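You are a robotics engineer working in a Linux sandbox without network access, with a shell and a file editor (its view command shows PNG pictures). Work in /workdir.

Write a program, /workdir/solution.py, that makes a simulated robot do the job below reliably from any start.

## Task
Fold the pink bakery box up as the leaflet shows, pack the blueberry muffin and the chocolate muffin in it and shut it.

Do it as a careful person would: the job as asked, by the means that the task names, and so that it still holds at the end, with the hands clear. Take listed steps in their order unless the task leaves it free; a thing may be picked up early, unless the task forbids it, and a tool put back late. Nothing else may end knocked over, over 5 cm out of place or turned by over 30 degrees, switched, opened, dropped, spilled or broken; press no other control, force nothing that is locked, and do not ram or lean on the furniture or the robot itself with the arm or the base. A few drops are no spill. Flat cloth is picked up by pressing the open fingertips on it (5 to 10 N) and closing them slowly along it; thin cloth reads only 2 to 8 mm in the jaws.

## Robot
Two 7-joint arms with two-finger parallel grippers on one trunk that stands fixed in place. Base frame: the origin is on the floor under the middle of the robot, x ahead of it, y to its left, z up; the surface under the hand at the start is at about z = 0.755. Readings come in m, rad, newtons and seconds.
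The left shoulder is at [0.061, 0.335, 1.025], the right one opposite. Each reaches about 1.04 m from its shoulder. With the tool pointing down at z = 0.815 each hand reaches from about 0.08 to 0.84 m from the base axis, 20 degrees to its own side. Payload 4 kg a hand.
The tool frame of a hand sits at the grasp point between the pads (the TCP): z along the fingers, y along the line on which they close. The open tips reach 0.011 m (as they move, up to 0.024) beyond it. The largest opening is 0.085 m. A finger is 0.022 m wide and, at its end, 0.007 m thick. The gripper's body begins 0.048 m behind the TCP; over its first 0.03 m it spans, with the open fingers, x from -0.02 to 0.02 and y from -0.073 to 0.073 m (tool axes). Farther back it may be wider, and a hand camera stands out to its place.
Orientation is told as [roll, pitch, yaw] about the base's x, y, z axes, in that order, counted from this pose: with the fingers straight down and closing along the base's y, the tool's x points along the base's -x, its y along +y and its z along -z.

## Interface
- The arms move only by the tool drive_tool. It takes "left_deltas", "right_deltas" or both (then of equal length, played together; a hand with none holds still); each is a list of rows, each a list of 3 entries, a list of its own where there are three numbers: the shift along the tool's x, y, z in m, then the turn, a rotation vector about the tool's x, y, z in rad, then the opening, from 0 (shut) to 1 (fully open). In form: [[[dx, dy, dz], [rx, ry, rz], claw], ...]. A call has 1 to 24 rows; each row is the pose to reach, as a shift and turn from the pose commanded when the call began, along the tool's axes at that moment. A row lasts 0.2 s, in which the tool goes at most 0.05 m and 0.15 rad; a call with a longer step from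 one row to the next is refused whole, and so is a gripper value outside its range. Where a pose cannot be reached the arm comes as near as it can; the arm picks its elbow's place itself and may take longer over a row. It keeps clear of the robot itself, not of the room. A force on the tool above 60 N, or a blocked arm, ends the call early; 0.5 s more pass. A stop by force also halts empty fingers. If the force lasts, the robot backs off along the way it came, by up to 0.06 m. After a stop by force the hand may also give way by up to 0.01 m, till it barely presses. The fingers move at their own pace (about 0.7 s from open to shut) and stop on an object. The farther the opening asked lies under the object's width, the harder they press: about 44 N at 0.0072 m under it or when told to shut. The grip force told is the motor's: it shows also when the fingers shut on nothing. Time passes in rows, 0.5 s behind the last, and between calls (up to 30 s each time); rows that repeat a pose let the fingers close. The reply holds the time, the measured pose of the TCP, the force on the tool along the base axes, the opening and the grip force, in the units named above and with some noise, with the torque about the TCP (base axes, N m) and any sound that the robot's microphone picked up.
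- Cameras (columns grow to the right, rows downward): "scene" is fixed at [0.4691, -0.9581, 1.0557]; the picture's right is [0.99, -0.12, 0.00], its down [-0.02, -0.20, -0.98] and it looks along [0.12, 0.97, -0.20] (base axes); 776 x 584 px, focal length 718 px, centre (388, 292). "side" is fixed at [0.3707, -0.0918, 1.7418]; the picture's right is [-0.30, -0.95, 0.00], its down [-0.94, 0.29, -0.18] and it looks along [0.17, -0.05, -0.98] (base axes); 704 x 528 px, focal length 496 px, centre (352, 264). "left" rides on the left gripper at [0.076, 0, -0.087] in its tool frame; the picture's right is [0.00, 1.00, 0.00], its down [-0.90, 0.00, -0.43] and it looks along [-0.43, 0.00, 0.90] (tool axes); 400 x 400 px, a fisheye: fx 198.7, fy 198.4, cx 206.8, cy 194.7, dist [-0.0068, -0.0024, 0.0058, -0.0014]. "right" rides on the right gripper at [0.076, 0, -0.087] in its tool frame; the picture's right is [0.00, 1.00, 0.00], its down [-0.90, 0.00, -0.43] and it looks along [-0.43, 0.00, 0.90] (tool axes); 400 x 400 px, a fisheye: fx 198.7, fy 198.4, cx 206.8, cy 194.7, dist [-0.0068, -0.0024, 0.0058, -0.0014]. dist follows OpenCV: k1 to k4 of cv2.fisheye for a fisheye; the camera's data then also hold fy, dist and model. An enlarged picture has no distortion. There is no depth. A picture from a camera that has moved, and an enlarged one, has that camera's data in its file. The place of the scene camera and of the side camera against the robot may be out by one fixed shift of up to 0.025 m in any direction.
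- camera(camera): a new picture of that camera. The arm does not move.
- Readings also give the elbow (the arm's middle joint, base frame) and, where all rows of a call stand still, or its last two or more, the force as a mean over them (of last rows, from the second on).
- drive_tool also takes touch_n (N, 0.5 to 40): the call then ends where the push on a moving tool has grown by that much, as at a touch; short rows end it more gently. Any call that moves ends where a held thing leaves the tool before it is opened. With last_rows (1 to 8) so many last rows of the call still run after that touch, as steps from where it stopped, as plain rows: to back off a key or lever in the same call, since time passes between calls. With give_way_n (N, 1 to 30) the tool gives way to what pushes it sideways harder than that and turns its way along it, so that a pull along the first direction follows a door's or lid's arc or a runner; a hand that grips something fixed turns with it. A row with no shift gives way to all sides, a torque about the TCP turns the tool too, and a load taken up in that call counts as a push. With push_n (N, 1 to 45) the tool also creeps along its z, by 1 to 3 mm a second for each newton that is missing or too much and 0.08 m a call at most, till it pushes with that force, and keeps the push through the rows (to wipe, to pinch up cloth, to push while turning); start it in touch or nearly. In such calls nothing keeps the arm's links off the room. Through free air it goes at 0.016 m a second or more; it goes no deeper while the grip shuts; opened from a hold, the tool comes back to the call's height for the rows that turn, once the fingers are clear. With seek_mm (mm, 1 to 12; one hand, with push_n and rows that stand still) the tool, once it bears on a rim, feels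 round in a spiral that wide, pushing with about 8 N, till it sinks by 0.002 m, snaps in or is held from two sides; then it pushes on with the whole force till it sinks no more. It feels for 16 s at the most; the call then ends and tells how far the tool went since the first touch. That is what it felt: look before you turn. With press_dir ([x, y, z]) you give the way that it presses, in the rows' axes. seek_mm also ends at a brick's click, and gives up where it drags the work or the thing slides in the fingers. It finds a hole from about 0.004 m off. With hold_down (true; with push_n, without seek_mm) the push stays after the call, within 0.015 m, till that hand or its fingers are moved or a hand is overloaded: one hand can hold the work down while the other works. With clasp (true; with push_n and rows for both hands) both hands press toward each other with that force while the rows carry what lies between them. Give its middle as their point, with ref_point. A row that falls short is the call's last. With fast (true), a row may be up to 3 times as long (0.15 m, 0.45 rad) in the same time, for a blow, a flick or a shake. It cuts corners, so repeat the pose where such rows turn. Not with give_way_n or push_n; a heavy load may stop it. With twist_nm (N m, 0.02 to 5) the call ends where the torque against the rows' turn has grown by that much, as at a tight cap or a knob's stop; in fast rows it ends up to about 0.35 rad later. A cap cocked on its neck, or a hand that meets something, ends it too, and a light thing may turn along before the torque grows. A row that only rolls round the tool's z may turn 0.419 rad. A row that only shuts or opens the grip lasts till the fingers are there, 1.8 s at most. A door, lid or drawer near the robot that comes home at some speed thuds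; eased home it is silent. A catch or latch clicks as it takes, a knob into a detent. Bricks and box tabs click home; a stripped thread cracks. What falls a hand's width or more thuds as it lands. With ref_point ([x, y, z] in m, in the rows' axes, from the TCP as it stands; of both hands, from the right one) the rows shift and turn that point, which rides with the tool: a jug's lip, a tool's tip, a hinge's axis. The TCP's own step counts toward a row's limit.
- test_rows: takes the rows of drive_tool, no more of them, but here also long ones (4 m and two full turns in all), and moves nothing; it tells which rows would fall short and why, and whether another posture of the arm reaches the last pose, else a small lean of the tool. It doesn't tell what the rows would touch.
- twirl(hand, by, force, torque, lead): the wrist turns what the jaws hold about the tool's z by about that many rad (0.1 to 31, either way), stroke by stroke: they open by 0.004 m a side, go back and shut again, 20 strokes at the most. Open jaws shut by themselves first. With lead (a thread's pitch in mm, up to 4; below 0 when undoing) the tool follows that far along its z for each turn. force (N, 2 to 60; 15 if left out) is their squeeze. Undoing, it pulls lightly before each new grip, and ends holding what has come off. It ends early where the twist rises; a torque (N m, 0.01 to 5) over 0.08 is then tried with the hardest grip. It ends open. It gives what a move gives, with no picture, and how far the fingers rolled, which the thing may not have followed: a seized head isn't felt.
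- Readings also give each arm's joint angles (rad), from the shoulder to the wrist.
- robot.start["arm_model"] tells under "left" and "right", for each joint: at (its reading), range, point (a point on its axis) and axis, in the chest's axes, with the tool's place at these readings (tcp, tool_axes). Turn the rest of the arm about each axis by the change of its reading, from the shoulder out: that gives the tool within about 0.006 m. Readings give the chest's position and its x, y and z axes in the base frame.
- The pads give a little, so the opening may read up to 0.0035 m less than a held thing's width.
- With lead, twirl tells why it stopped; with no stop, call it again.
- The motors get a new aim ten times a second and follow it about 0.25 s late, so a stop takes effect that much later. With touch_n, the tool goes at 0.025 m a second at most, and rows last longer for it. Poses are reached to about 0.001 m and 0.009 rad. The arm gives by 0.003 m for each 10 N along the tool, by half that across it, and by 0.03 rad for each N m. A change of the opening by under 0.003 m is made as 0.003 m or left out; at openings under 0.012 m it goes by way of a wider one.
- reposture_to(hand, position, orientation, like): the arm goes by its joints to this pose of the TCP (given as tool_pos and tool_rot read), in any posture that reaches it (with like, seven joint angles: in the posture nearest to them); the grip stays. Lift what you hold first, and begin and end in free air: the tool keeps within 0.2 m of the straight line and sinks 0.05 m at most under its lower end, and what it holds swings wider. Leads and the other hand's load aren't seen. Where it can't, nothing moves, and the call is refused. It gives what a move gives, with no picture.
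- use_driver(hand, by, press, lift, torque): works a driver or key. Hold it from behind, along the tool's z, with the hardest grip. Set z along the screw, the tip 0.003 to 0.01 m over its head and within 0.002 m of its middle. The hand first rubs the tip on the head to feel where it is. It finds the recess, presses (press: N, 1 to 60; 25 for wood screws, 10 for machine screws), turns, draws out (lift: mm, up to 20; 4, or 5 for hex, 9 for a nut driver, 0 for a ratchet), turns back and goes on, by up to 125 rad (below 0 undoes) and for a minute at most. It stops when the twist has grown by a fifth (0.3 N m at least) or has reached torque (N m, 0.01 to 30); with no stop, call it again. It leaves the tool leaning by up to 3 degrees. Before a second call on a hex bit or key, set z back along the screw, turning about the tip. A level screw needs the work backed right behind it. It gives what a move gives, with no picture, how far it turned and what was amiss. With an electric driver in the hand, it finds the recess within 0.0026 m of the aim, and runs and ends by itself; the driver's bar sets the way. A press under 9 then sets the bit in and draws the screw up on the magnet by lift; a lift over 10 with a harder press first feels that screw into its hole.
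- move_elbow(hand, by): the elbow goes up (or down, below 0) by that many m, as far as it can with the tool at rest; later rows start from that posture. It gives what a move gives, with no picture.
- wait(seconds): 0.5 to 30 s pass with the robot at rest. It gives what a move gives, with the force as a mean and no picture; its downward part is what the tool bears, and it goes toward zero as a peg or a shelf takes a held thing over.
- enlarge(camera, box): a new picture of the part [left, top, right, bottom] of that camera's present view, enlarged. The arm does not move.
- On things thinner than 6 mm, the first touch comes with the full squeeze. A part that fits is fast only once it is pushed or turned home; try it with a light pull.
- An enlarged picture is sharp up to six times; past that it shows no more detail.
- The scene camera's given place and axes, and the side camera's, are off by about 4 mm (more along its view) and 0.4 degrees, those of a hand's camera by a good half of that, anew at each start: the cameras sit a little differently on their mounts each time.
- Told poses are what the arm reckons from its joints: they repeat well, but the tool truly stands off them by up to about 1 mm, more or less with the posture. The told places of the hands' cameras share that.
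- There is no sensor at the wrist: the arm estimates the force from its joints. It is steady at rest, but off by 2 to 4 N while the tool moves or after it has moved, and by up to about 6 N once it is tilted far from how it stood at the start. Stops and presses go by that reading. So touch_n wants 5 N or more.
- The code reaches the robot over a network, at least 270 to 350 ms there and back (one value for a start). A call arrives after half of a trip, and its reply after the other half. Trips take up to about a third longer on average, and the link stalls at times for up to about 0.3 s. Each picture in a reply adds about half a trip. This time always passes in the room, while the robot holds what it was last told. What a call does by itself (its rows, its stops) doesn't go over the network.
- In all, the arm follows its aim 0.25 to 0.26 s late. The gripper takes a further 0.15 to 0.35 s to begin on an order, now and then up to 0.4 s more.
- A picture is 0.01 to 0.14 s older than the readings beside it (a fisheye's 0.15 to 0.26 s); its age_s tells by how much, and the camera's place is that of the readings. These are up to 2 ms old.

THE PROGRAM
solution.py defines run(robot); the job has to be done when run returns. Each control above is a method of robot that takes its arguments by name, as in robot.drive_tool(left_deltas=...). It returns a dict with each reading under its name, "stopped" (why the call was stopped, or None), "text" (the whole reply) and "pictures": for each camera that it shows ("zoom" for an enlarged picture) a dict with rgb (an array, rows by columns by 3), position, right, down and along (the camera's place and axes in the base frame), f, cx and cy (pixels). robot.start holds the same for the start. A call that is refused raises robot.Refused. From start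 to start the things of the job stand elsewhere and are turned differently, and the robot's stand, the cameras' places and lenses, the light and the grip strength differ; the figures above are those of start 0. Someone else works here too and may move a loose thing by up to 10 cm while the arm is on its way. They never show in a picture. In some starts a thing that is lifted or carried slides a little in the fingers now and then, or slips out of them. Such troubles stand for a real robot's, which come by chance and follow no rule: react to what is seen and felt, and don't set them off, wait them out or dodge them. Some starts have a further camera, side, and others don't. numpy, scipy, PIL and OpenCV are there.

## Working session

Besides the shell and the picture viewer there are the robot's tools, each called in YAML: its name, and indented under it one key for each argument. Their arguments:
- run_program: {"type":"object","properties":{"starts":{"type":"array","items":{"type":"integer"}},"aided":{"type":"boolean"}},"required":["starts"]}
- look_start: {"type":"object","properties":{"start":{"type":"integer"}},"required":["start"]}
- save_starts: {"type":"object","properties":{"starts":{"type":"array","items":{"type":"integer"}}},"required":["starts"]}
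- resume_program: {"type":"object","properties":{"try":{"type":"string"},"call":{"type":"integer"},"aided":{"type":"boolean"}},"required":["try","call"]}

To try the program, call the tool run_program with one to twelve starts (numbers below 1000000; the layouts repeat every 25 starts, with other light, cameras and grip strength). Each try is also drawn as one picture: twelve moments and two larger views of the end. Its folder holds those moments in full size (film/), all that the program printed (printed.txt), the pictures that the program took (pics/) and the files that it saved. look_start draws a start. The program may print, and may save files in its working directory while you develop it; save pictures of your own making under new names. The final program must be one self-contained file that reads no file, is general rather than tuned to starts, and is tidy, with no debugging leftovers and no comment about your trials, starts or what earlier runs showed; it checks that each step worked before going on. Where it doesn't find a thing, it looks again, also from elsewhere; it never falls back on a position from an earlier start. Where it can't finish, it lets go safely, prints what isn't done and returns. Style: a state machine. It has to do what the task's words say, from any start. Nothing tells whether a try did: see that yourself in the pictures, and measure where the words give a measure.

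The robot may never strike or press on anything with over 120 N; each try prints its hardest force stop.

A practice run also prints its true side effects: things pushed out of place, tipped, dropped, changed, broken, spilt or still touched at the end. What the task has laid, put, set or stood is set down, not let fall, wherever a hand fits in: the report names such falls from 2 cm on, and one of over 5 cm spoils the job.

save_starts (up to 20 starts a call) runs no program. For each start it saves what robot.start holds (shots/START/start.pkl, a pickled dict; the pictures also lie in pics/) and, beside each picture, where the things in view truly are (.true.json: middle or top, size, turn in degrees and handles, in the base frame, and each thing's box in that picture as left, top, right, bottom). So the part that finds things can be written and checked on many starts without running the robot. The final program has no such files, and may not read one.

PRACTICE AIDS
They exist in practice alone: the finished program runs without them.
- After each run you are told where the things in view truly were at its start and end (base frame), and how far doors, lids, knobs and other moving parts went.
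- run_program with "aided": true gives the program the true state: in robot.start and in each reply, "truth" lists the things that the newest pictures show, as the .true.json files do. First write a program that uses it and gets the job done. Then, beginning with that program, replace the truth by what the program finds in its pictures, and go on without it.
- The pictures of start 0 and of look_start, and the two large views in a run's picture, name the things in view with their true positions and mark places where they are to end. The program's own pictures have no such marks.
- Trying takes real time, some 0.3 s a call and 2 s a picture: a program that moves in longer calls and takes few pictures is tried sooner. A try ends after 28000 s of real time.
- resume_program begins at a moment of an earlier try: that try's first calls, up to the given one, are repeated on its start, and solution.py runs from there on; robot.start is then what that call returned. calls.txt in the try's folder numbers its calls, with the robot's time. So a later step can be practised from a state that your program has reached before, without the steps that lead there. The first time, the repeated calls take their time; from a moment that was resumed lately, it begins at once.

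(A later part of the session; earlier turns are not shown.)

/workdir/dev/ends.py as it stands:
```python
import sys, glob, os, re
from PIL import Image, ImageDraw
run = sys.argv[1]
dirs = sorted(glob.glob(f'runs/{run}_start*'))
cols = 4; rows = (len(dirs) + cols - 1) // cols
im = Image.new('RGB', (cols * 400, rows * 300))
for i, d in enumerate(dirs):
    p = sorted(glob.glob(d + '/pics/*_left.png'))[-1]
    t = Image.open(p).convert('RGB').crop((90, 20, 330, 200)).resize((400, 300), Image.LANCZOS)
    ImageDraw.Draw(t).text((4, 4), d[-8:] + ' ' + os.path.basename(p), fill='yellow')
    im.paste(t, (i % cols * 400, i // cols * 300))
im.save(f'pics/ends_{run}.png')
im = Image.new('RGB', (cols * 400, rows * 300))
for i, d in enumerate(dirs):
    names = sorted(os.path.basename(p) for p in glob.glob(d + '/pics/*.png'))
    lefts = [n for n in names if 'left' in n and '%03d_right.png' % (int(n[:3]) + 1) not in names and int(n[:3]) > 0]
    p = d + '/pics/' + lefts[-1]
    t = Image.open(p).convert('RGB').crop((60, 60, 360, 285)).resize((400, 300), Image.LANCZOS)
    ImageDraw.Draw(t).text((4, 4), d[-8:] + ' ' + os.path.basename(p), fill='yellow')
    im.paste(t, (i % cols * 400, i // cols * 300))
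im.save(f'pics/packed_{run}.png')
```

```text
truly, at the start (base frame, m): pink bakery box middle [0.46, -0.143, 0.756], turned -51.0 degrees; blueberry muffin middle [0.472, 0.162, 0.787], turned 116.0 degrees; pink bakery box inside top [0.463, -0.14, 0.757], turned -51.0 degrees; chocolate muffin middle [0.563, 0.205, 0.787], turned 156.0 degrees; pink bakery box right front ear middle [0.461, -0.26, 0.756], turned to -0.0 degrees (shut 90.0, open 0.0); pink bakery box right outer wall middle [0.527, -0.226, 0.756], turned to -0.0 degrees (shut 90.0, open 0.0); pink bakery box right wall top middle [0.548, -0.252, 0.756], turned to -0.0 degrees (shut 90.0, open 0.0); pink bakery box right inner wall middle [0.568, -0.278, 0.756], turned to -0.0 degrees (shut 90.0, open 0.0); pink bakery box front wall middle [0.402, -0.189, 0.756], turned to 0.0 degrees (shut 90.0, open 0.0); pink bakery box right back ear middle [0.575, -0.169, 0.756], turned to 0.0 degrees (shut 90.0, open 0.0); muffin board middle [0.517, 0.183, 0.761], turned -64.0 degrees; pink bakery box back wall middle [0.519, -0.096, 0.756], turned to -0.0 degrees (shut 90.0, open 0.0); pink bakery box left front ear middle [0.346, -0.116, 0.756], turned to -0.0 degrees (shut 90.0, open 0.0); pink bakery box right lid wing middle [0.632, -0.121, 0.756], turned to 0.0 degrees (shut 90.0, open 0.0); pink bakery box left outer wall middle [0.394, -0.059, 0.756], turned to -0.0 degrees (shut 90.0, open 0.0); pink bakery box left lid wing middle [0.519, 0.02, 0.756], turned to 0.0 degrees (shut 90.0, open 0.0)
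truly, at the end (base frame, m): pink bakery box middle [0.412, -0.188, 0.756], turned -88.0 degrees; blueberry muffin middle [0.428, -0.216, 0.777], turned 50.0 degrees; pink bakery box inside top [0.416, -0.188, 0.757], turned -88.0 degrees; chocolate muffin middle [0.426, -0.159, 0.777], turned 82.0 degrees; pink bakery box left wall top middle [0.409, -0.114, 0.818], turned to 86.6 degrees (shut 90.0, open 0.0); pink bakery box right wall top middle [0.414, -0.262, 0.818], turned to 89.7 degrees (shut 90.0, open 0.0); pink bakery box left outer wall middle [0.409, -0.112, 0.787], turned to 89.6 degrees (shut 90.0, open 0.0); pink bakery box right outer wall middle [0.414, -0.264, 0.787], turned to 89.6 degrees (shut 90.0, open 0.0); pink bakery box right front ear middle [0.389, -0.262, 0.785], turned to 89.3 degrees (shut 90.0, open 0.0); pink bakery box left front ear middle [0.384, -0.115, 0.785], turned to 89.4 degrees (shut 90.0, open 0.0); pink bakery box left inner wall middle [0.409, -0.117, 0.788], turned to 92.8 degrees (shut 90.0, open 0.0); pink bakery box left lid wing middle [0.41, -0.123, 0.793], turned to 97.2 degrees (shut 90.0, open 0.0); pink bakery box right inner wall middle [0.414, -0.259, 0.788], turned to 89.6 degrees (shut 90.0, open 0.0); pink bakery box right lid wing middle [0.415, -0.252, 0.793], turned to 97.7 degrees (shut 90.0, open 0.0); pink bakery box left back ear middle [0.433, -0.113, 0.785], turned to 89.4 degrees (shut 90.0, open 0.0); pink bakery box right back ear middle [0.438, -0.261, 0.785], turned to 89.4 degrees (shut 90.0, open 0.0)
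truly, parts that move: pink bakery box right front ear turns from 90 (shut) to 0 (open) degrees: -0 at the start, -30.4 to 154.9 on the way, 89.3 at the end; pink bakery box right outer wall turns from 90 (shut) to 0 (open) degrees: -0 at the start, -0 to 90.4 on the way, 89.6 at the end; pink bakery box right wall top turns from 90 (shut) to 0 (open) degrees: -0 at the start, -0 to 89.7 on the way, 89.7 at the end; pink bakery box right inner wall turns from 90 (shut) to 0 (open) degrees: -0 at the start, -0 to 106.6 on the way, 89.6 at the end; pink bakery box front wall turns from 90 (shut) to 0 (open) degrees: 0 at the start, 0 to 151 on the way, 89.2 at the end; pink bakery box right back ear turns from 90 (shut) to 0 (open) degrees: 0 at the start, -16.9 to 153.5 on the way, 89.4 at the end; pink bakery box back wall turns from 90 (shut) to 0 (open) degrees: -0 at the start, -0 to 145.6 on the way, 91.1 at the end; pink bakery box left front ear turns from 90 (shut) to 0 (open) degrees: -0 at the start, -30.4 to 153.9 on the way, 89.4 at the end
done

start 411: the program ran to its end; ended at 571 s after 206 calls; force stops 0; side effects: none; picture: runs/088_start411/film.png
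truly, at the start (base frame, m): pink bakery box middle [0.492, -0.184, 0.756], turned -79.0 degrees; blueberry muffin middle [0.472, 0.19, 0.787], turned 81.0 degrees; pink bakery box inside top [0.496, -0.183, 0.757], turned -79.0 degrees; chocolate muffin middle [0.57, 0.174, 0.787], turned 121.0 degrees; muffin board middle [0.521, 0.182, 0.761], turned -99.0 degrees; pink bakery box right front ear middle [0.439, -0.288, 0.756], turned to -0.0 degrees (shut 90.0, open 0.0); pink bakery box right outer wall middle [0.513, -0.289, 0.756], turned to -0.0 degrees (shut 90.0, open 0.0); pink bakery box right wall top middle [0.52, -0.321, 0.756], turned to -0.0 degrees (shut 90.0, open 0.0); pink bakery box front wall middle [0.42, -0.198, 0.756], turned to 0.0 degrees (shut 90.0, open 0.0); pink bakery box right inner wall middle [0.526, -0.353, 0.756], turned to -0.0 degrees (shut 90.0, open 0.0); pink bakery box right back ear middle [0.581, -0.26, 0.756], turned to 0.0 degrees (shut 90.0, open 0.0); pink bakery box left inner wall middle [0.459, -0.014, 0.756], turned to -0.0 degrees (shut 90.0, open 0.0); pink bakery box back wall middle [0.566, -0.169, 0.756], turned to -0.0 degrees (shut 90.0, open 0.0); pink bakery box left wall top middle [0.465, -0.046, 0.756], turned to -0.0 degrees (shut 90.0, open 0.0); pink bakery box left front ear middle [0.403, -0.107, 0.756], turned to -0.0 degrees (shut 90.0, open 0.0); pink bakery box right lid wing middle [0.655, -0.244, 0.756], turned to 0.0 degrees (shut 90.0, open 0.0)
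truly, at the end (base frame, m): pink bakery box middle [0.411, -0.188, 0.756], turned -90.0 degrees; blueberry muffin middle [0.426, -0.216, 0.777], turned 13.0 degrees; pink bakery box inside top [0.415, -0.188, 0.757], turned -90.0 degrees; chocolate muffin middle [0.426, -0.158, 0.777], turned 48.0 degrees; pink bakery box right wall top middle [0.412, -0.262, 0.818], turned to 88.9 degrees (shut 90.0, open 0.0); pink bakery box left wall top middle [0.411, -0.114, 0.818], turned to 87.0 degrees (shut 90.0, open 0.0); pink bakery box right outer wall middle [0.412, -0.264, 0.787], turned to 89.6 degrees (shut 90.0, open 0.0); pink bakery box left outer wall middle [0.411, -0.112, 0.787], turned to 89.6 degrees (shut 90.0, open 0.0); pink bakery box right front ear middle [0.386, -0.262, 0.785], turned to 89.3 degrees (shut 90.0, open 0.0); pink bakery box left front ear middle [0.386, -0.114, 0.785], turned to 89.3 degrees (shut 90.0, open 0.0); pink bakery box right inner wall middle [0.412, -0.259, 0.788], turned to 90.4 degrees (shut 90.0, open 0.0); pink bakery box right lid wing middle [0.413, -0.253, 0.793], turned to 95.7 degrees (shut 90.0, open 0.0); pink bakery box left lid wing middle [0.412, -0.122, 0.793], turned to 94.4 degrees (shut 90.0, open 0.0); pink bakery box left inner wall middle [0.411, -0.117, 0.788], turned to 92.3 degrees (shut 90.0, open 0.0); pink bakery box right back ear middle [0.436, -0.261, 0.785], turned to 89.4 degrees (shut 90.0, open 0.0); pink bakery box left back ear middle [0.435, -0.114, 0.785], turned to 89.4 degrees (shut 90.0, open 0.0)
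truly, parts that move: pink bakery box right front ear turns from 90 (shut) to 0 (open) degrees: -0 at the start, -34.4 to 154.5 on the way, 89.3 at the end; pink bakery box right outer wall turns from 90 (shut) to 0 (open) degrees: -0 at the start, -0 to 90.4 on the way, 89.6 at the end; pink bakery box right wall top turns from 90 (shut) to 0 (open) degrees: -0 at the start, -0 to 88.9 on the way, 88.9 at the end; pink bakery box front wall turns from 90 (shut) to 0 (open) degrees: 0 at the start, 0 to 151.9 on the way, 89.2 at the end; pink bakery box right inner wall turns from 90 (shut) to 0 (open) degrees: -0 at the start, -0 to 107.8 on the way, 90.4 at the end; pink bakery box right back ear turns from 90 (shut) to 0 (open) degrees: 0 at the start, -20 to 152.8 on the way, 89.4 at the end; pink bakery box left inner wall turns from 90 (shut) to 0 (open) degrees: -0 at the start, -0 to 106.9 on the way, 92.3 at the end; pink bakery box back wall turns from 90 (shut) to 0 (open) degrees: -0 at the start, -0 to 146.6 on the way, 91 at the end
done
```

```bash
cd /workdir && python3 dev/ends.py 088 && cat runs/088_*/printed.txt | sort | uniq -c; cmp solution.py final_088.py && echo same
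```

```text
     12 done
same
```

View /workdir/pics/ends_088.png

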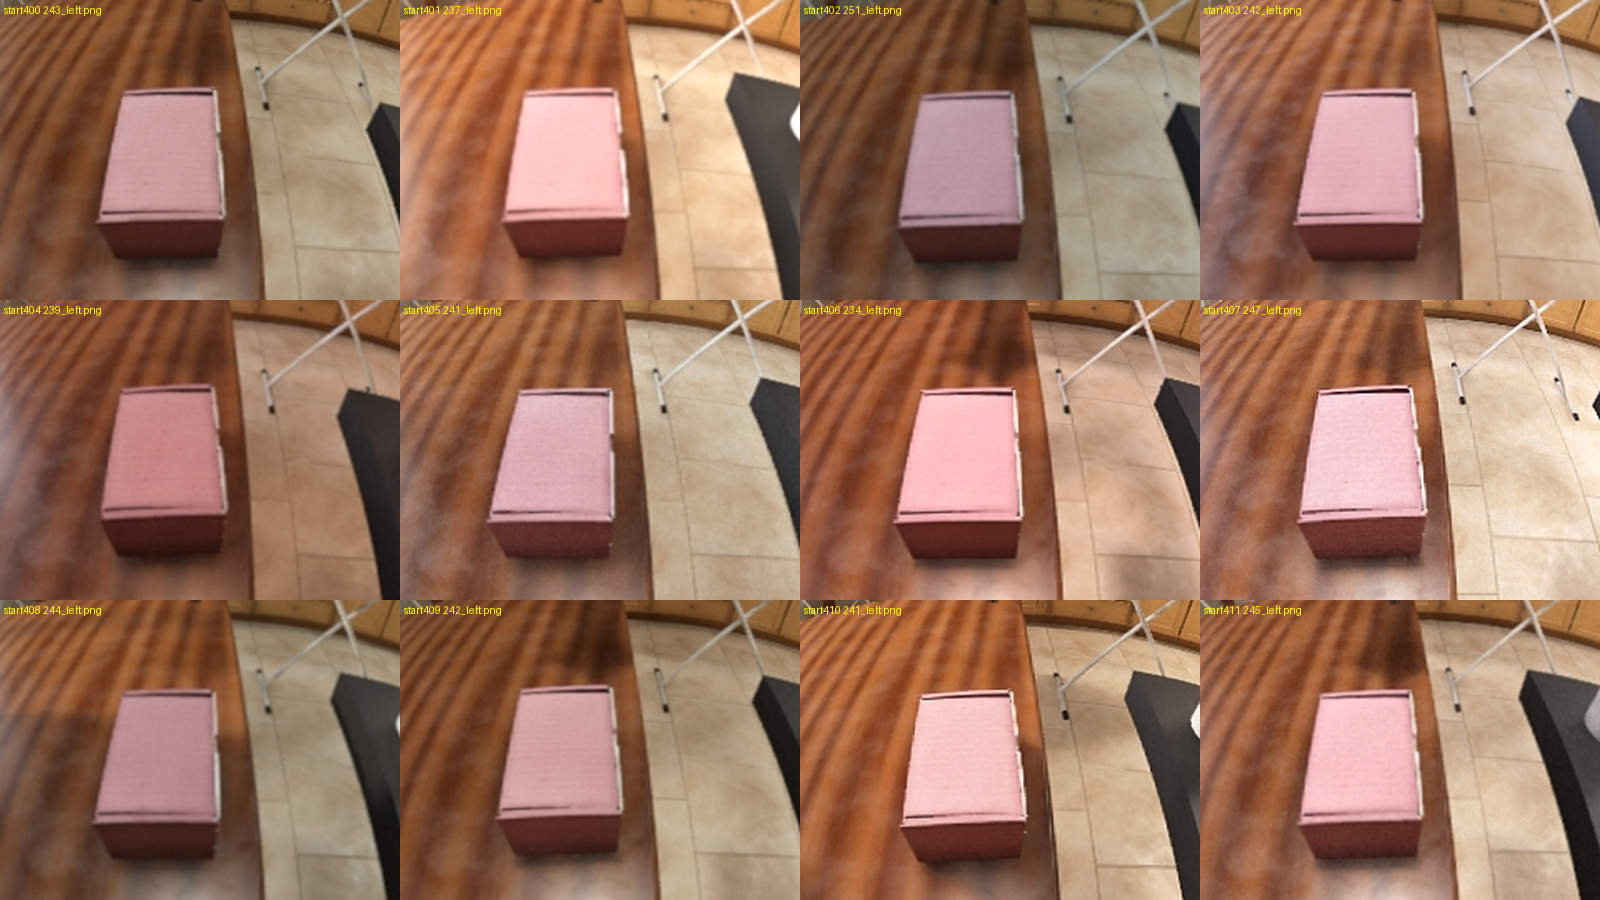

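View /workdir/pics/packed_088.png

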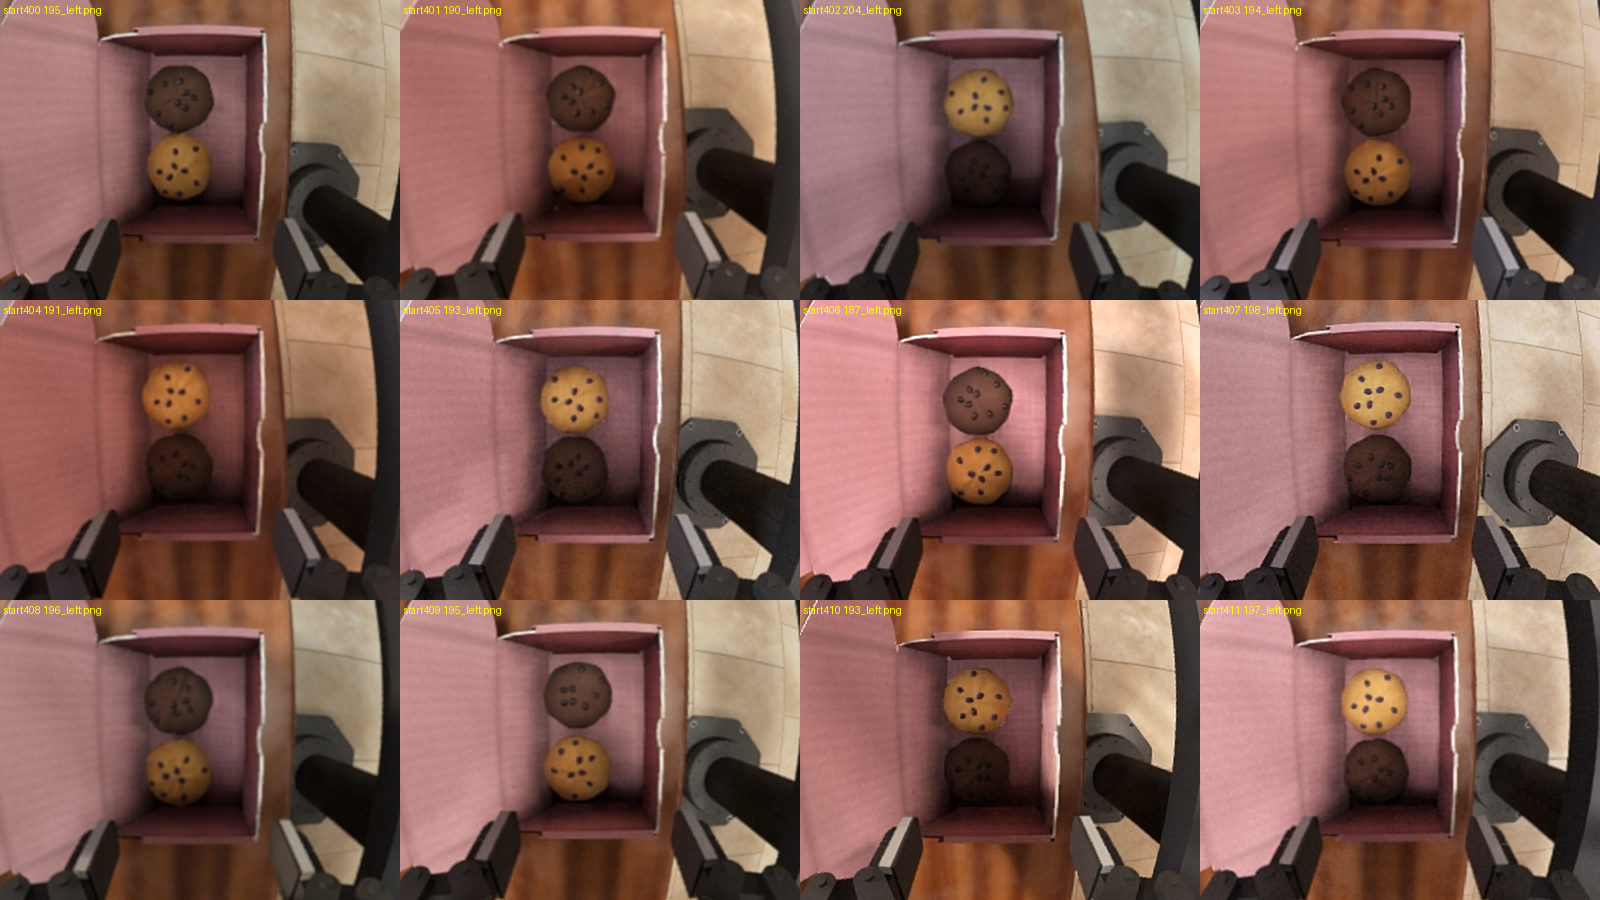

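run_program:
  starts: [412,413,414,415,416,417,418,419,420,421,422,423]

```text
start 412: the program ran to its end; ended at 566 s after 206 calls; force stops 0; side effects: none; picture: runs/089_start412/film.png
truly, at the start (base frame, m): pink bakery box middle [0.498, -0.124, 0.756], turned -74.0 degrees; blueberry muffin middle [0.558, 0.152, 0.787], turned -133.0 degrees; pink bakery box inside top [0.502, -0.122, 0.757], turned -74.0 degrees; chocolate muffin middle [0.485, 0.22, 0.787], turned -93.0 degrees; pink bakery box right outer wall middle [0.527, -0.227, 0.756], turned to -0.0 degrees (shut 90.0, open 0.0); pink bakery box right front ear middle [0.453, -0.232, 0.756], turned to -0.0 degrees (shut 90.0, open 0.0); pink bakery box right wall top middle [0.536, -0.259, 0.756], turned to -0.0 degrees (shut 90.0, open 0.0); pink bakery box right back ear middle [0.593, -0.192, 0.756], turned to 0.0 degrees (shut 90.0, open 0.0); pink bakery box front wall middle [0.427, -0.144, 0.756], turned to 0.0 degrees (shut 90.0, open 0.0); pink bakery box right inner wall middle [0.545, -0.29, 0.756], turned to -0.0 degrees (shut 90.0, open 0.0); pink bakery box back wall middle [0.57, -0.103, 0.756], turned to -0.0 degrees (shut 90.0, open 0.0); pink bakery box right lid wing middle [0.665, -0.17, 0.756], turned to 0.0 degrees (shut 90.0, open 0.0); pink bakery box lid middle [0.64, -0.083, 0.756], turned to -0.0 degrees (shut 90.0, open 0.0); pink bakery box left front ear middle [0.403, -0.055, 0.756], turned to -0.0 degrees (shut 90.0, open 0.0); pink bakery box left outer wall middle [0.469, -0.021, 0.756], turned to -0.0 degrees (shut 90.0, open 0.0); pink bakery box left back ear middle [0.543, -0.015, 0.756], turned to 0.0 degrees (shut 90.0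, open 0.0)
truly, at the end (base frame, m): pink bakery box middle [0.411, -0.189, 0.756], turned -90.0 degrees; blueberry muffin middle [0.424, -0.218, 0.777], turned 157.0 degrees; pink bakery box inside top [0.415, -0.189, 0.757], turned -90.0 degrees; chocolate muffin middle [0.425, -0.16, 0.777], turned -166.0 degrees; pink bakery box right wall top middle [0.411, -0.263, 0.818], turned to 90.2 degrees (shut 90.0, open 0.0); pink bakery box left wall top middle [0.41, -0.115, 0.818], turned to 87.4 degrees (shut 90.0, open 0.0); pink bakery box right outer wall middle [0.411, -0.265, 0.787], turned to 89.6 degrees (shut 90.0, open 0.0); pink bakery box left outer wall middle [0.41, -0.113, 0.787], turned to 89.6 degrees (shut 90.0, open 0.0); pink bakery box right front ear middle [0.386, -0.263, 0.785], turned to 89.3 degrees (shut 90.0, open 0.0); pink bakery box left front ear middle [0.385, -0.115, 0.785], turned to 89.3 degrees (shut 90.0, open 0.0); pink bakery box right inner wall middle [0.411, -0.26, 0.788], turned to 89.1 degrees (shut 90.0, open 0.0); pink bakery box right lid wing middle [0.412, -0.254, 0.793], turned to 96.2 degrees (shut 90.0, open 0.0); pink bakery box left inner wall middle [0.41, -0.118, 0.788], turned to 91.9 degrees (shut 90.0, open 0.0); pink bakery box left lid wing middle [0.411, -0.124, 0.793], turned to 95.4 degrees (shut 90.0, open 0.0); pink bakery box right back ear middle [0.435, -0.263, 0.785], turned to 89.4 degrees (shut 90.0, open 0.0); pink bakery box left back ear middle [0.434, -0.115, 0.785], turned to 89.4 degrees (shut 90.0, open 0.0)
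truly, parts that move: pink bakery box right outer wall turns from 90 (shut) to 0 (open) degrees: -0 at the start, -0 to 90.4 on the way, 89.6 at the end; pink bakery box right front ear turns from 90 (shut) to 0 (open) degrees: -0 at the start, -30.9 to 153.1 on the way, 89.3 at the end; pink bakery box right wall top turns from 90 (shut) to 0 (open) degrees: -0 at the start, -0 to 93.3 on the way, 90.2 at the end; pink bakery box right back ear turns from 90 (shut) to 0 (open) degrees: 0 at the start, -19 to 152.7 on the way, 89.4 at the end; pink bakery box front wall turns from 90 (shut) to 0 (open) degrees: 0 at the start, 0 to 151.2 on the way, 89.2 at the end; pink bakery box right inner wall turns from 90 (shut) to 0 (open) degrees: -0 at the start, -0 to 108.5 on the way, 89.1 at the end; pink bakery box back wall turns from 90 (shut) to 0 (open) degrees: -0 at the start, -0 to 146.3 on the way, 91.1 at the end; pink bakery box right lid wing turns from 90 (shut) to 0 (open) degrees: 0 at the start, -0.3 to 163 on the way, 96.2 at the end
done

start 413: the program ran to its end; ended at 588 s after 214 calls; force stops 0; side effects: none; picture: runs/089_start413/film.png
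truly, at the start (base frame, m): pink bakery box middle [0.45, -0.239, 0.756], turned -110.0 degrees; blueberry muffin middle [0.485, 0.03, 0.787], turned 105.0 degrees; pink bakery box inside top [0.453, -0.24, 0.757], turned -110.0 degrees; chocolate muffin middle [0.581, 0.055, 0.787], turned 145.0 degrees; muffin board middle [0.533, 0.043, 0.761], turned -75.0 degrees; pink bakery box right back ear middle [0.485, -0.35, 0.756], turned to 0.0 degrees (shut 90.0, open 0.0); pink bakery box left inner wall middle [0.51, -0.077, 0.756], turned to -0.0 degrees (shut 90.0, open 0.0); pink bakery box right wall top middle [0.401, -0.37, 0.756], turned to -0.0 degrees (shut 90.0, open 0.0); pink bakery box right inner wall middle [0.389, -0.401, 0.756], turned to -0.0 degrees (shut 90.0, open 0.0); pink bakery box right lid wing middle [0.557, -0.375, 0.756], turned to 0.0 degrees (shut 90.0, open 0.0); pink bakery box right outer wall middle [0.412, -0.339, 0.756], turned to -0.0 degrees (shut 90.0, open 0.0); pink bakery box left wall top middle [0.499, -0.107, 0.756], turned to -0.0 degrees (shut 90.0, open 0.0); pink bakery box back wall middle [0.52, -0.265, 0.756], turned to -0.0 degrees (shut 90.0, open 0.0); pink bakery box lid middle [0.588, -0.291, 0.756], turned to -0.0 degrees (shut 90.0, open 0.0); pink bakery box right front ear middle [0.35, -0.3, 0.756], turned to -0.0 degrees (shut 90.0, open 0.0); pink bakery box left outer wall middle [0.487, -0.139, 0.756], turned to -0.0 degrees (shut 90.0, open 0.0)
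truly, at the end (base frame, m): pink bakery box middle [0.414, -0.289, 0.756], turned -86.0 degrees; blueberry muffin middle [0.432, -0.316, 0.777], turned 53.0 degrees; pink bakery box inside top [0.418, -0.289, 0.757], turned -86.0 degrees; chocolate muffin middle [0.427, -0.257, 0.777], turned 86.0 degrees; pink bakery box left wall top middle [0.408, -0.215, 0.818], turned to 88.2 degrees (shut 90.0, open 0.0); pink bakery box right wall top middle [0.419, -0.363, 0.818], turned to 88.5 degrees (shut 90.0, open 0.0); pink bakery box left outer wall middle [0.408, -0.213, 0.787], turned to 89.6 degrees (shut 90.0, open 0.0); pink bakery box right front ear middle [0.394, -0.364, 0.785], turned to 89.4 degrees (shut 90.0, open 0.0); pink bakery box right outer wall middle [0.419, -0.365, 0.787], turned to 89.6 degrees (shut 90.0, open 0.0); pink bakery box left inner wall middle [0.409, -0.218, 0.788], turned to 91.1 degrees (shut 90.0, open 0.0); pink bakery box left lid wing middle [0.41, -0.224, 0.793], turned to 96.0 degrees (shut 90.0, open 0.0); pink bakery box left front ear middle [0.383, -0.217, 0.785], turned to 89.4 degrees (shut 90.0, open 0.0); pink bakery box right inner wall middle [0.419, -0.36, 0.788], turned to 90.8 degrees (shut 90.0, open 0.0); pink bakery box right lid wing middle [0.419, -0.353, 0.794], turned to 98.6 degrees (shut 90.0, open 0.0); pink bakery box left back ear middle [0.433, -0.214, 0.785], turned to 89.4 degrees (shut 90.0, open 0.0); pink bakery box right back ear middle [0.443, -0.361, 0.785], turned to 89.4 degrees (shut 90.0, open 0.0)
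truly, parts that move: pink bakery box right back ear turns from 90 (shut) to 0 (open) degrees: 0 at the start, -17 to 152 on the way, 89.4 at the end; pink bakery box left inner wall turns from 90 (shut) to 0 (open) degrees: -0 at the start, -0 to 106.5 on the way, 91.1 at the end; pink bakery box right wall top turns from 90 (shut) to 0 (open) degrees: -0 at the start, -0 to 88.5 on the way, 88.5 at the end; pink bakery box right inner wall turns from 90 (shut) to 0 (open) degrees: -0 at the start, -0 to 106.5 on the way, 90.8 at the end; pink bakery box right lid wing turns from 90 (shut) to 0 (open) degrees: 0 at the start, -0.5 to 167.9 on the way, 98.6 at the end; pink bakery box right outer wall turns from 90 (shut) to 0 (open) degrees: -0 at the start, -0 to 90.4 on the way, 89.6 at the end; pink bakery box left wall top turns from 90 (shut) to 0 (open) degrees: -0 at the start, -0 to 89.5 on the way, 88.2 at the end; pink bakery box back wall turns from 90 (shut) to 0 (open) degrees: -0 at the start, -0 to 145.6 on the way, 91.1 at the end
done

start 414: the program ran to its end; ended at 580 s after 216 calls; force stops 0; side effects: none; picture: runs/089_start414/film.png
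truly, at the start (base frame, m): pink bakery box middle [0.462, -0.096, 0.756], turned -115.0 degrees; blueberry muffin middle [0.572, 0.134, 0.788], turned 176.0 degrees; pink bakery box inside top [0.466, -0.097, 0.757], turned -115.0 degrees; chocolate muffin middle [0.579, 0.233, 0.787], turned -144.0 degrees; pink bakery box right outer wall middle [0.417, -0.193, 0.756], turned to 0.0 degrees (shut 90.0, open 0.0); pink bakery box front wall middle [0.395, -0.064, 0.756], turned to 0.0 degrees (shut 90.0, open 0.0); pink bakery box right front ear middle [0.357, -0.149, 0.756], turned to 0.0 degrees (shut 90.0, open 0.0); pink bakery box back wall middle [0.53, -0.127, 0.756], turned to -0.0 degrees (shut 90.0, open 0.0); pink bakery box right back ear middle [0.489, -0.21, 0.756], turned to 0.0 degrees (shut 90.0, open 0.0); pink bakery box right wall top middle [0.403, -0.223, 0.756], turned to -0.0 degrees (shut 90.0, open 0.0); muffin board middle [0.576, 0.183, 0.762], turned -4.0 degrees; pink bakery box right inner wall middle [0.389, -0.252, 0.756], turned to -0.0 degrees (shut 90.0, open 0.0); pink bakery box left front ear middle [0.435, 0.018, 0.756], turned to -0.0 degrees (shut 90.0, open 0.0); pink bakery box left outer wall middle [0.507, 0.001, 0.756], turned to 0.1 degrees (shut 90.0, open 0.0); pink bakery box left inner wall middle [0.535, 0.061, 0.756], turned to -0.1 degrees (shut 90.0, open 0.0); pink bakery box left back ear middle [0.567, -0.043, 0.756], turned to 0.0 degrees (shut 90.0, open 0.0)
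truly, at the end (base frame, m): pink bakery box middle [0.416, -0.194, 0.756], turned -90.0 degrees; blueberry muffin middle [0.432, -0.222, 0.777], turned 105.0 degrees; chocolate muffin middle [0.431, -0.164, 0.777], turned 135.0 degrees; pink bakery box left wall top middle [0.416, -0.12, 0.818], turned to 87.7 degrees (shut 90.0, open 0.0); pink bakery box right wall top middle [0.416, -0.268, 0.818], turned to 88.7 degrees (shut 90.0, open 0.0); pink bakery box left outer wall middle [0.416, -0.118, 0.787], turned to 89.6 degrees (shut 90.0, open 0.0); pink bakery box right outer wall middle [0.416, -0.27, 0.787], turned to 89.6 degrees (shut 90.0, open 0.0); pink bakery box left front ear middle [0.391, -0.12, 0.785], turned to 89.3 degrees (shut 90.0, open 0.0); pink bakery box right front ear middle [0.39, -0.268, 0.785], turned to 89.3 degrees (shut 90.0, open 0.0); pink bakery box left inner wall middle [0.416, -0.123, 0.788], turned to 91.7 degrees (shut 90.0, open 0.0); pink bakery box right inner wall middle [0.416, -0.265, 0.788], turned to 90.6 degrees (shut 90.0, open 0.0); pink bakery box right lid wing middle [0.417, -0.259, 0.793], turned to 95.7 degrees (shut 90.0, open 0.0); pink bakery box left lid wing middle [0.417, -0.129, 0.793], turned to 96.2 degrees (shut 90.0, open 0.0); pink bakery box right back ear middle [0.44, -0.268, 0.785], turned to 89.4 degrees (shut 90.0, open 0.0); pink bakery box left back ear middle [0.44, -0.12, 0.785], turned to 89.4 degrees (shut 90.0, open 0.0); pink bakery box lid middle [0.416, -0.194, 0.816], turned to 91.5 degrees (shut 90.0, open 0.0)
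truly, parts that move: pink bakery box right outer wall turns from 90 (shut) to 0 (open) degrees: 0 at the start, 0 to 90.4 on the way, 89.6 at the end; pink bakery box front wall turns from 90 (shut) to 0 (open) degrees: 0 at the start, 0 to 151.9 on the way, 89.2 at the end; pink bakery box right front ear turns from 90 (shut) to 0 (open) degrees: 0 at the start, -34.4 to 152.8 on the way, 89.3 at the end; pink bakery box back wall turns from 90 (shut) to 0 (open) degrees: -0 at the start, -0 to 146 on the way, 91.2 at the end; pink bakery box right back ear turns from 90 (shut) to 0 (open) degrees: 0 at the start, -18.3 to 154.1 on the way, 89.4 at the end; pink bakery box right wall top turns from 90 (shut) to 0 (open) degrees: -0 at the start, -0.2 to 88.7 on the way, 88.7 at the end; pink bakery box right inner wall turns from 90 (shut) to 0 (open) degrees: -0 at the start, -0.2 to 105.9 on the way, 90.6 at the end; pink bakery box left front ear turns from 90 (shut) to 0 (open) degrees: -0 at the start, -34.4 to 150.2 on the way, 89.3 at the end
fold_side: the front wall has slipped in the fingers
done

start 415: the program ran to its end; ended at 527 s after 199 calls; force stops 0; side effects: none; picture: runs/089_start415/film.png
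truly, at the start (base frame, m): pink bakery box middle [0.523, -0.042, 0.756], turned -109.0 degrees; blueberry muffin middle [0.573, 0.266, 0.787], turned 62.0 degrees; pink bakery box inside top [0.527, -0.043, 0.757], turned -109.0 degrees; chocolate muffin middle [0.661, 0.219, 0.787], turned 102.0 degrees; pink bakery box right front ear middle [0.425, -0.106, 0.756], turned to -0.0 degrees (shut 90.0, open 0.0); pink bakery box right outer wall middle [0.489, -0.143, 0.756], turned to -0.0 degrees (shut 90.0, open 0.0); pink bakery box right wall top middle [0.479, -0.175, 0.756], turned to -0.0 degrees (shut 90.0, open 0.0); pink bakery box right inner wall middle [0.468, -0.206, 0.756], turned to -0.0 degrees (shut 90.0, open 0.0); pink bakery box front wall middle [0.453, -0.018, 0.756], turned to 0.0 degrees (shut 90.0, open 0.0); pink bakery box right back ear middle [0.563, -0.152, 0.756], turned to 0.0 degrees (shut 90.0, open 0.0); pink bakery box back wall middle [0.594, -0.066, 0.756], turned to -0.0 degrees (shut 90.0, open 0.0); pink bakery box left front ear middle [0.484, 0.069, 0.756], turned to -0.0 degrees (shut 90.0, open 0.0); muffin board middle [0.617, 0.242, 0.761], turned -118.0 degrees; pink bakery box right lid wing middle [0.635, -0.174, 0.756], turned to 0.0 degrees (shut 90.0, open 0.0); pink bakery box left outer wall middle [0.558, 0.06, 0.756], turned to -0.0 degrees (shut 90.0, open 0.0); pink bakery box lid middle [0.664, -0.089, 0.756], turned to -0.0 degrees (shut 90.0, open 0.0)
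truly, at the end (base frame, m): pink bakery box middle [0.466, -0.189, 0.756], turned -88.0 degrees; blueberry muffin middle [0.48, -0.159, 0.777], turned -18.0 degrees; chocolate muffin middle [0.481, -0.216, 0.777], turned 24.0 degrees; pink bakery box left wall top middle [0.464, -0.115, 0.818], turned to 88.8 degrees (shut 90.0, open 0.0); pink bakery box right wall top middle [0.468, -0.263, 0.818], turned to 89.7 degrees (shut 90.0, open 0.0); pink bakery box left outer wall middle [0.464, -0.113, 0.787], turned to 89.6 degrees (shut 90.0, open 0.0); pink bakery box right outer wall middle [0.468, -0.265, 0.787], turned to 89.6 degrees (shut 90.0, open 0.0); pink bakery box right front ear middle [0.442, -0.263, 0.785], turned to 89.3 degrees (shut 90.0, open 0.0); pink bakery box left front ear middle [0.438, -0.116, 0.785], turned to 89.4 degrees (shut 90.0, open 0.0); pink bakery box left inner wall middle [0.464, -0.118, 0.788], turned to 90.5 degrees (shut 90.0, open 0.0); pink bakery box left lid wing middle [0.465, -0.124, 0.793], turned to 95.9 degrees (shut 90.0, open 0.0); pink bakery box right inner wall middle [0.468, -0.26, 0.788], turned to 89.7 degrees (shut 90.0, open 0.0); pink bakery box right lid wing middle [0.469, -0.253, 0.794], turned to 97.6 degrees (shut 90.0, open 0.0); pink bakery box left back ear middle [0.488, -0.115, 0.785], turned to 89.4 degrees (shut 90.0, open 0.0); pink bakery box right back ear middle [0.492, -0.262, 0.785], turned to 89.4 degrees (shut 90.0, open 0.0); pink bakery box lid middle [0.466, -0.189, 0.816], turned to 91.5 degrees (shut 90.0, open 0.0)
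truly, parts that move: pink bakery box right front ear turns from 90 (shut) to 0 (open) degrees: -0 at the start, -27.7 to 154.5 on the way, 89.3 at the end; pink bakery box right outer wall turns from 90 (shut) to 0 (open) degrees: -0 at the start, -0 to 90.4 on the way, 89.6 at the end; pink bakery box right wall top turns from 90 (shut) to 0 (open) degrees: -0 at the start, -0 to 89.7 on the way, 89.7 at the end; pink bakery box right inner wall turns from 90 (shut) to 0 (open) degrees: -0 at the start, -0 to 106.9 on the way, 89.7 at the end; pink bakery box front wall turns from 90 (shut) to 0 (open) degrees: 0 at the start, 0 to 150.4 on the way, 89.3 at the end; pink bakery box right back ear turns from 90 (shut) to 0 (open) degrees: 0 at the start, -18.5 to 152.8 on the way, 89.4 at the end; pink bakery box back wall turns from 90 (shut) to 0 (open) degrees: -0 at the start, -0 to 146.1 on the way, 91 at the end; pink bakery box left front ear turns from 90 (shut) to 0 (open) degrees: -0 at the start, -27.7 to 154.8 on the way, 89.4 at the end
done

start 416: the program ran to its end; ended at 591 s after 212 calls; force stops 0; side effects: none; picture: runs/089_start416/film.png
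truly, at the start (base frame, m): pink bakery box middle [0.501, -0.112, 0.756], turned -78.0 degrees; blueberry muffin middle [0.53, 0.237, 0.787], turned -38.0 degrees; pink bakery box inside top [0.505, -0.111, 0.757], turned -78.0 degrees; chocolate muffin middle [0.468, 0.158, 0.788], turned 2.0 degrees; muffin board middle [0.499, 0.197, 0.762], turned 142.0 degrees; pink bakery box left inner wall middle [0.465, 0.057, 0.756], turned to -0.1 degrees (shut 90.0, open 0.0); pink bakery box left wall top middle [0.472, 0.025, 0.756], turned to -0.1 degrees (shut 90.0, open 0.0); pink bakery box right front ear middle [0.449, -0.217, 0.756], turned to -0.0 degrees (shut 90.0, open 0.0); pink bakery box front wall middle [0.429, -0.127, 0.756], turned to -0.0 degrees (shut 90.0, open 0.0); pink bakery box left outer wall middle [0.479, -0.007, 0.756], turned to 0.1 degrees (shut 90.0, open 0.0); pink bakery box left back ear middle [0.553, -0.006, 0.756], turned to 0.0 degrees (shut 90.0, open 0.0); pink bakery box left lid wing middle [0.627, 0.007, 0.756], turned to 0.0 degrees (shut 90.0, open 0.0); pink bakery box right outer wall middle [0.523, -0.216, 0.756], turned to -0.0 degrees (shut 90.0, open 0.0); pink bakery box right wall top middle [0.53, -0.249, 0.756], turned to 0.0 degrees (shut 90.0, open 0.0); pink bakery box left front ear middle [0.411, -0.037, 0.756], turned to -0.0 degrees (shut 90.0, open 0.0); pink bakery box right inner wall middle [0.537, -0.281, 0.756], turned to 0.0 degrees (shut 90.0, open 0.0)
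truly, at the end (base frame, m): pink bakery box middle [0.413, -0.189, 0.756], turned -89.0 degrees; blueberry muffin middle [0.428, -0.158, 0.777], turned -115.0 degrees; pink bakery box inside top [0.417, -0.189, 0.757], turned -89.0 degrees; chocolate muffin middle [0.429, -0.218, 0.777], turned -64.0 degrees; pink bakery box left wall top middle [0.412, -0.115, 0.818], turned to 87.5 degrees (shut 90.0, open 0.0); pink bakery box right wall top middle [0.414, -0.263, 0.818], turned to 88.3 degrees (shut 90.0, open 0.0); pink bakery box left outer wall middle [0.412, -0.113, 0.787], turned to 89.6 degrees (shut 90.0, open 0.0); pink bakery box right outer wall middle [0.414, -0.265, 0.787], turned to 89.6 degrees (shut 90.0, open 0.0); pink bakery box left front ear middle [0.387, -0.116, 0.785], turned to 89.4 degrees (shut 90.0, open 0.0); pink bakery box right front ear middle [0.389, -0.263, 0.785], turned to 89.4 degrees (shut 90.0, open 0.0); pink bakery box left inner wall middle [0.412, -0.118, 0.788], turned to 91.8 degrees (shut 90.0, open 0.0); pink bakery box left lid wing middle [0.414, -0.124, 0.793], turned to 95.9 degrees (shut 90.0, open 0.0); pink bakery box right inner wall middle [0.414, -0.26, 0.788], turned to 91.0 degrees (shut 90.0, open 0.0); pink bakery box right lid wing middle [0.415, -0.254, 0.793], turned to 95.7 degrees (shut 90.0, open 0.0); pink bakery box left back ear middle [0.437, -0.115, 0.785], turned to 89.4 degrees (shut 90.0, open 0.0); pink bakery box right back ear middle [0.438, -0.262, 0.785], turned to 89.4 degrees (shut 90.0, open 0.0)
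truly, parts that move: pink bakery box left inner wall turns from 90 (shut) to 0 (open) degrees: -0.1 at the start, -0.1 to 105.7 on the way, 91.8 at the end; pink bakery box left wall top turns from 90 (shut) to 0 (open) degrees: -0.1 at the start, -0.1 to 88.3 on the way, 87.5 at the end; pink bakery box right front ear turns from 90 (shut) to 0 (open) degrees: -0 at the start, -32.1 to 153.7 on the way, 89.4 at the end; pink bakery box front wall turns from 90 (shut) to 0 (open) degrees: -0 at the start, -0 to 151.4 on the way, 89.3 at the end; pink bakery box left outer wall turns from 90 (shut) to 0 (open) degrees: 0.1 at the start, 0 to 90.4 on the way, 89.6 at the end; pink bakery box left back ear turns from 90 (shut) to 0 (open) degrees: 0 at the start, -20.2 to 153.4 on the way, 89.4 at the end; pink bakery box left lid wing turns from 90 (shut) to 0 (open) degrees: 0 at the start, 0 to 162.2 on the way, 95.9 at the end; pink bakery box right outer wall turns from 90 (shut) to 0 (open) degrees: -0 at the start, -0 to 90.4 on the way, 89.6 at the end
done

start 417: the program ran to its end; ended at 557 s after 205 calls; force stops 0; side effects: none; picture: runs/089_start417/film.png
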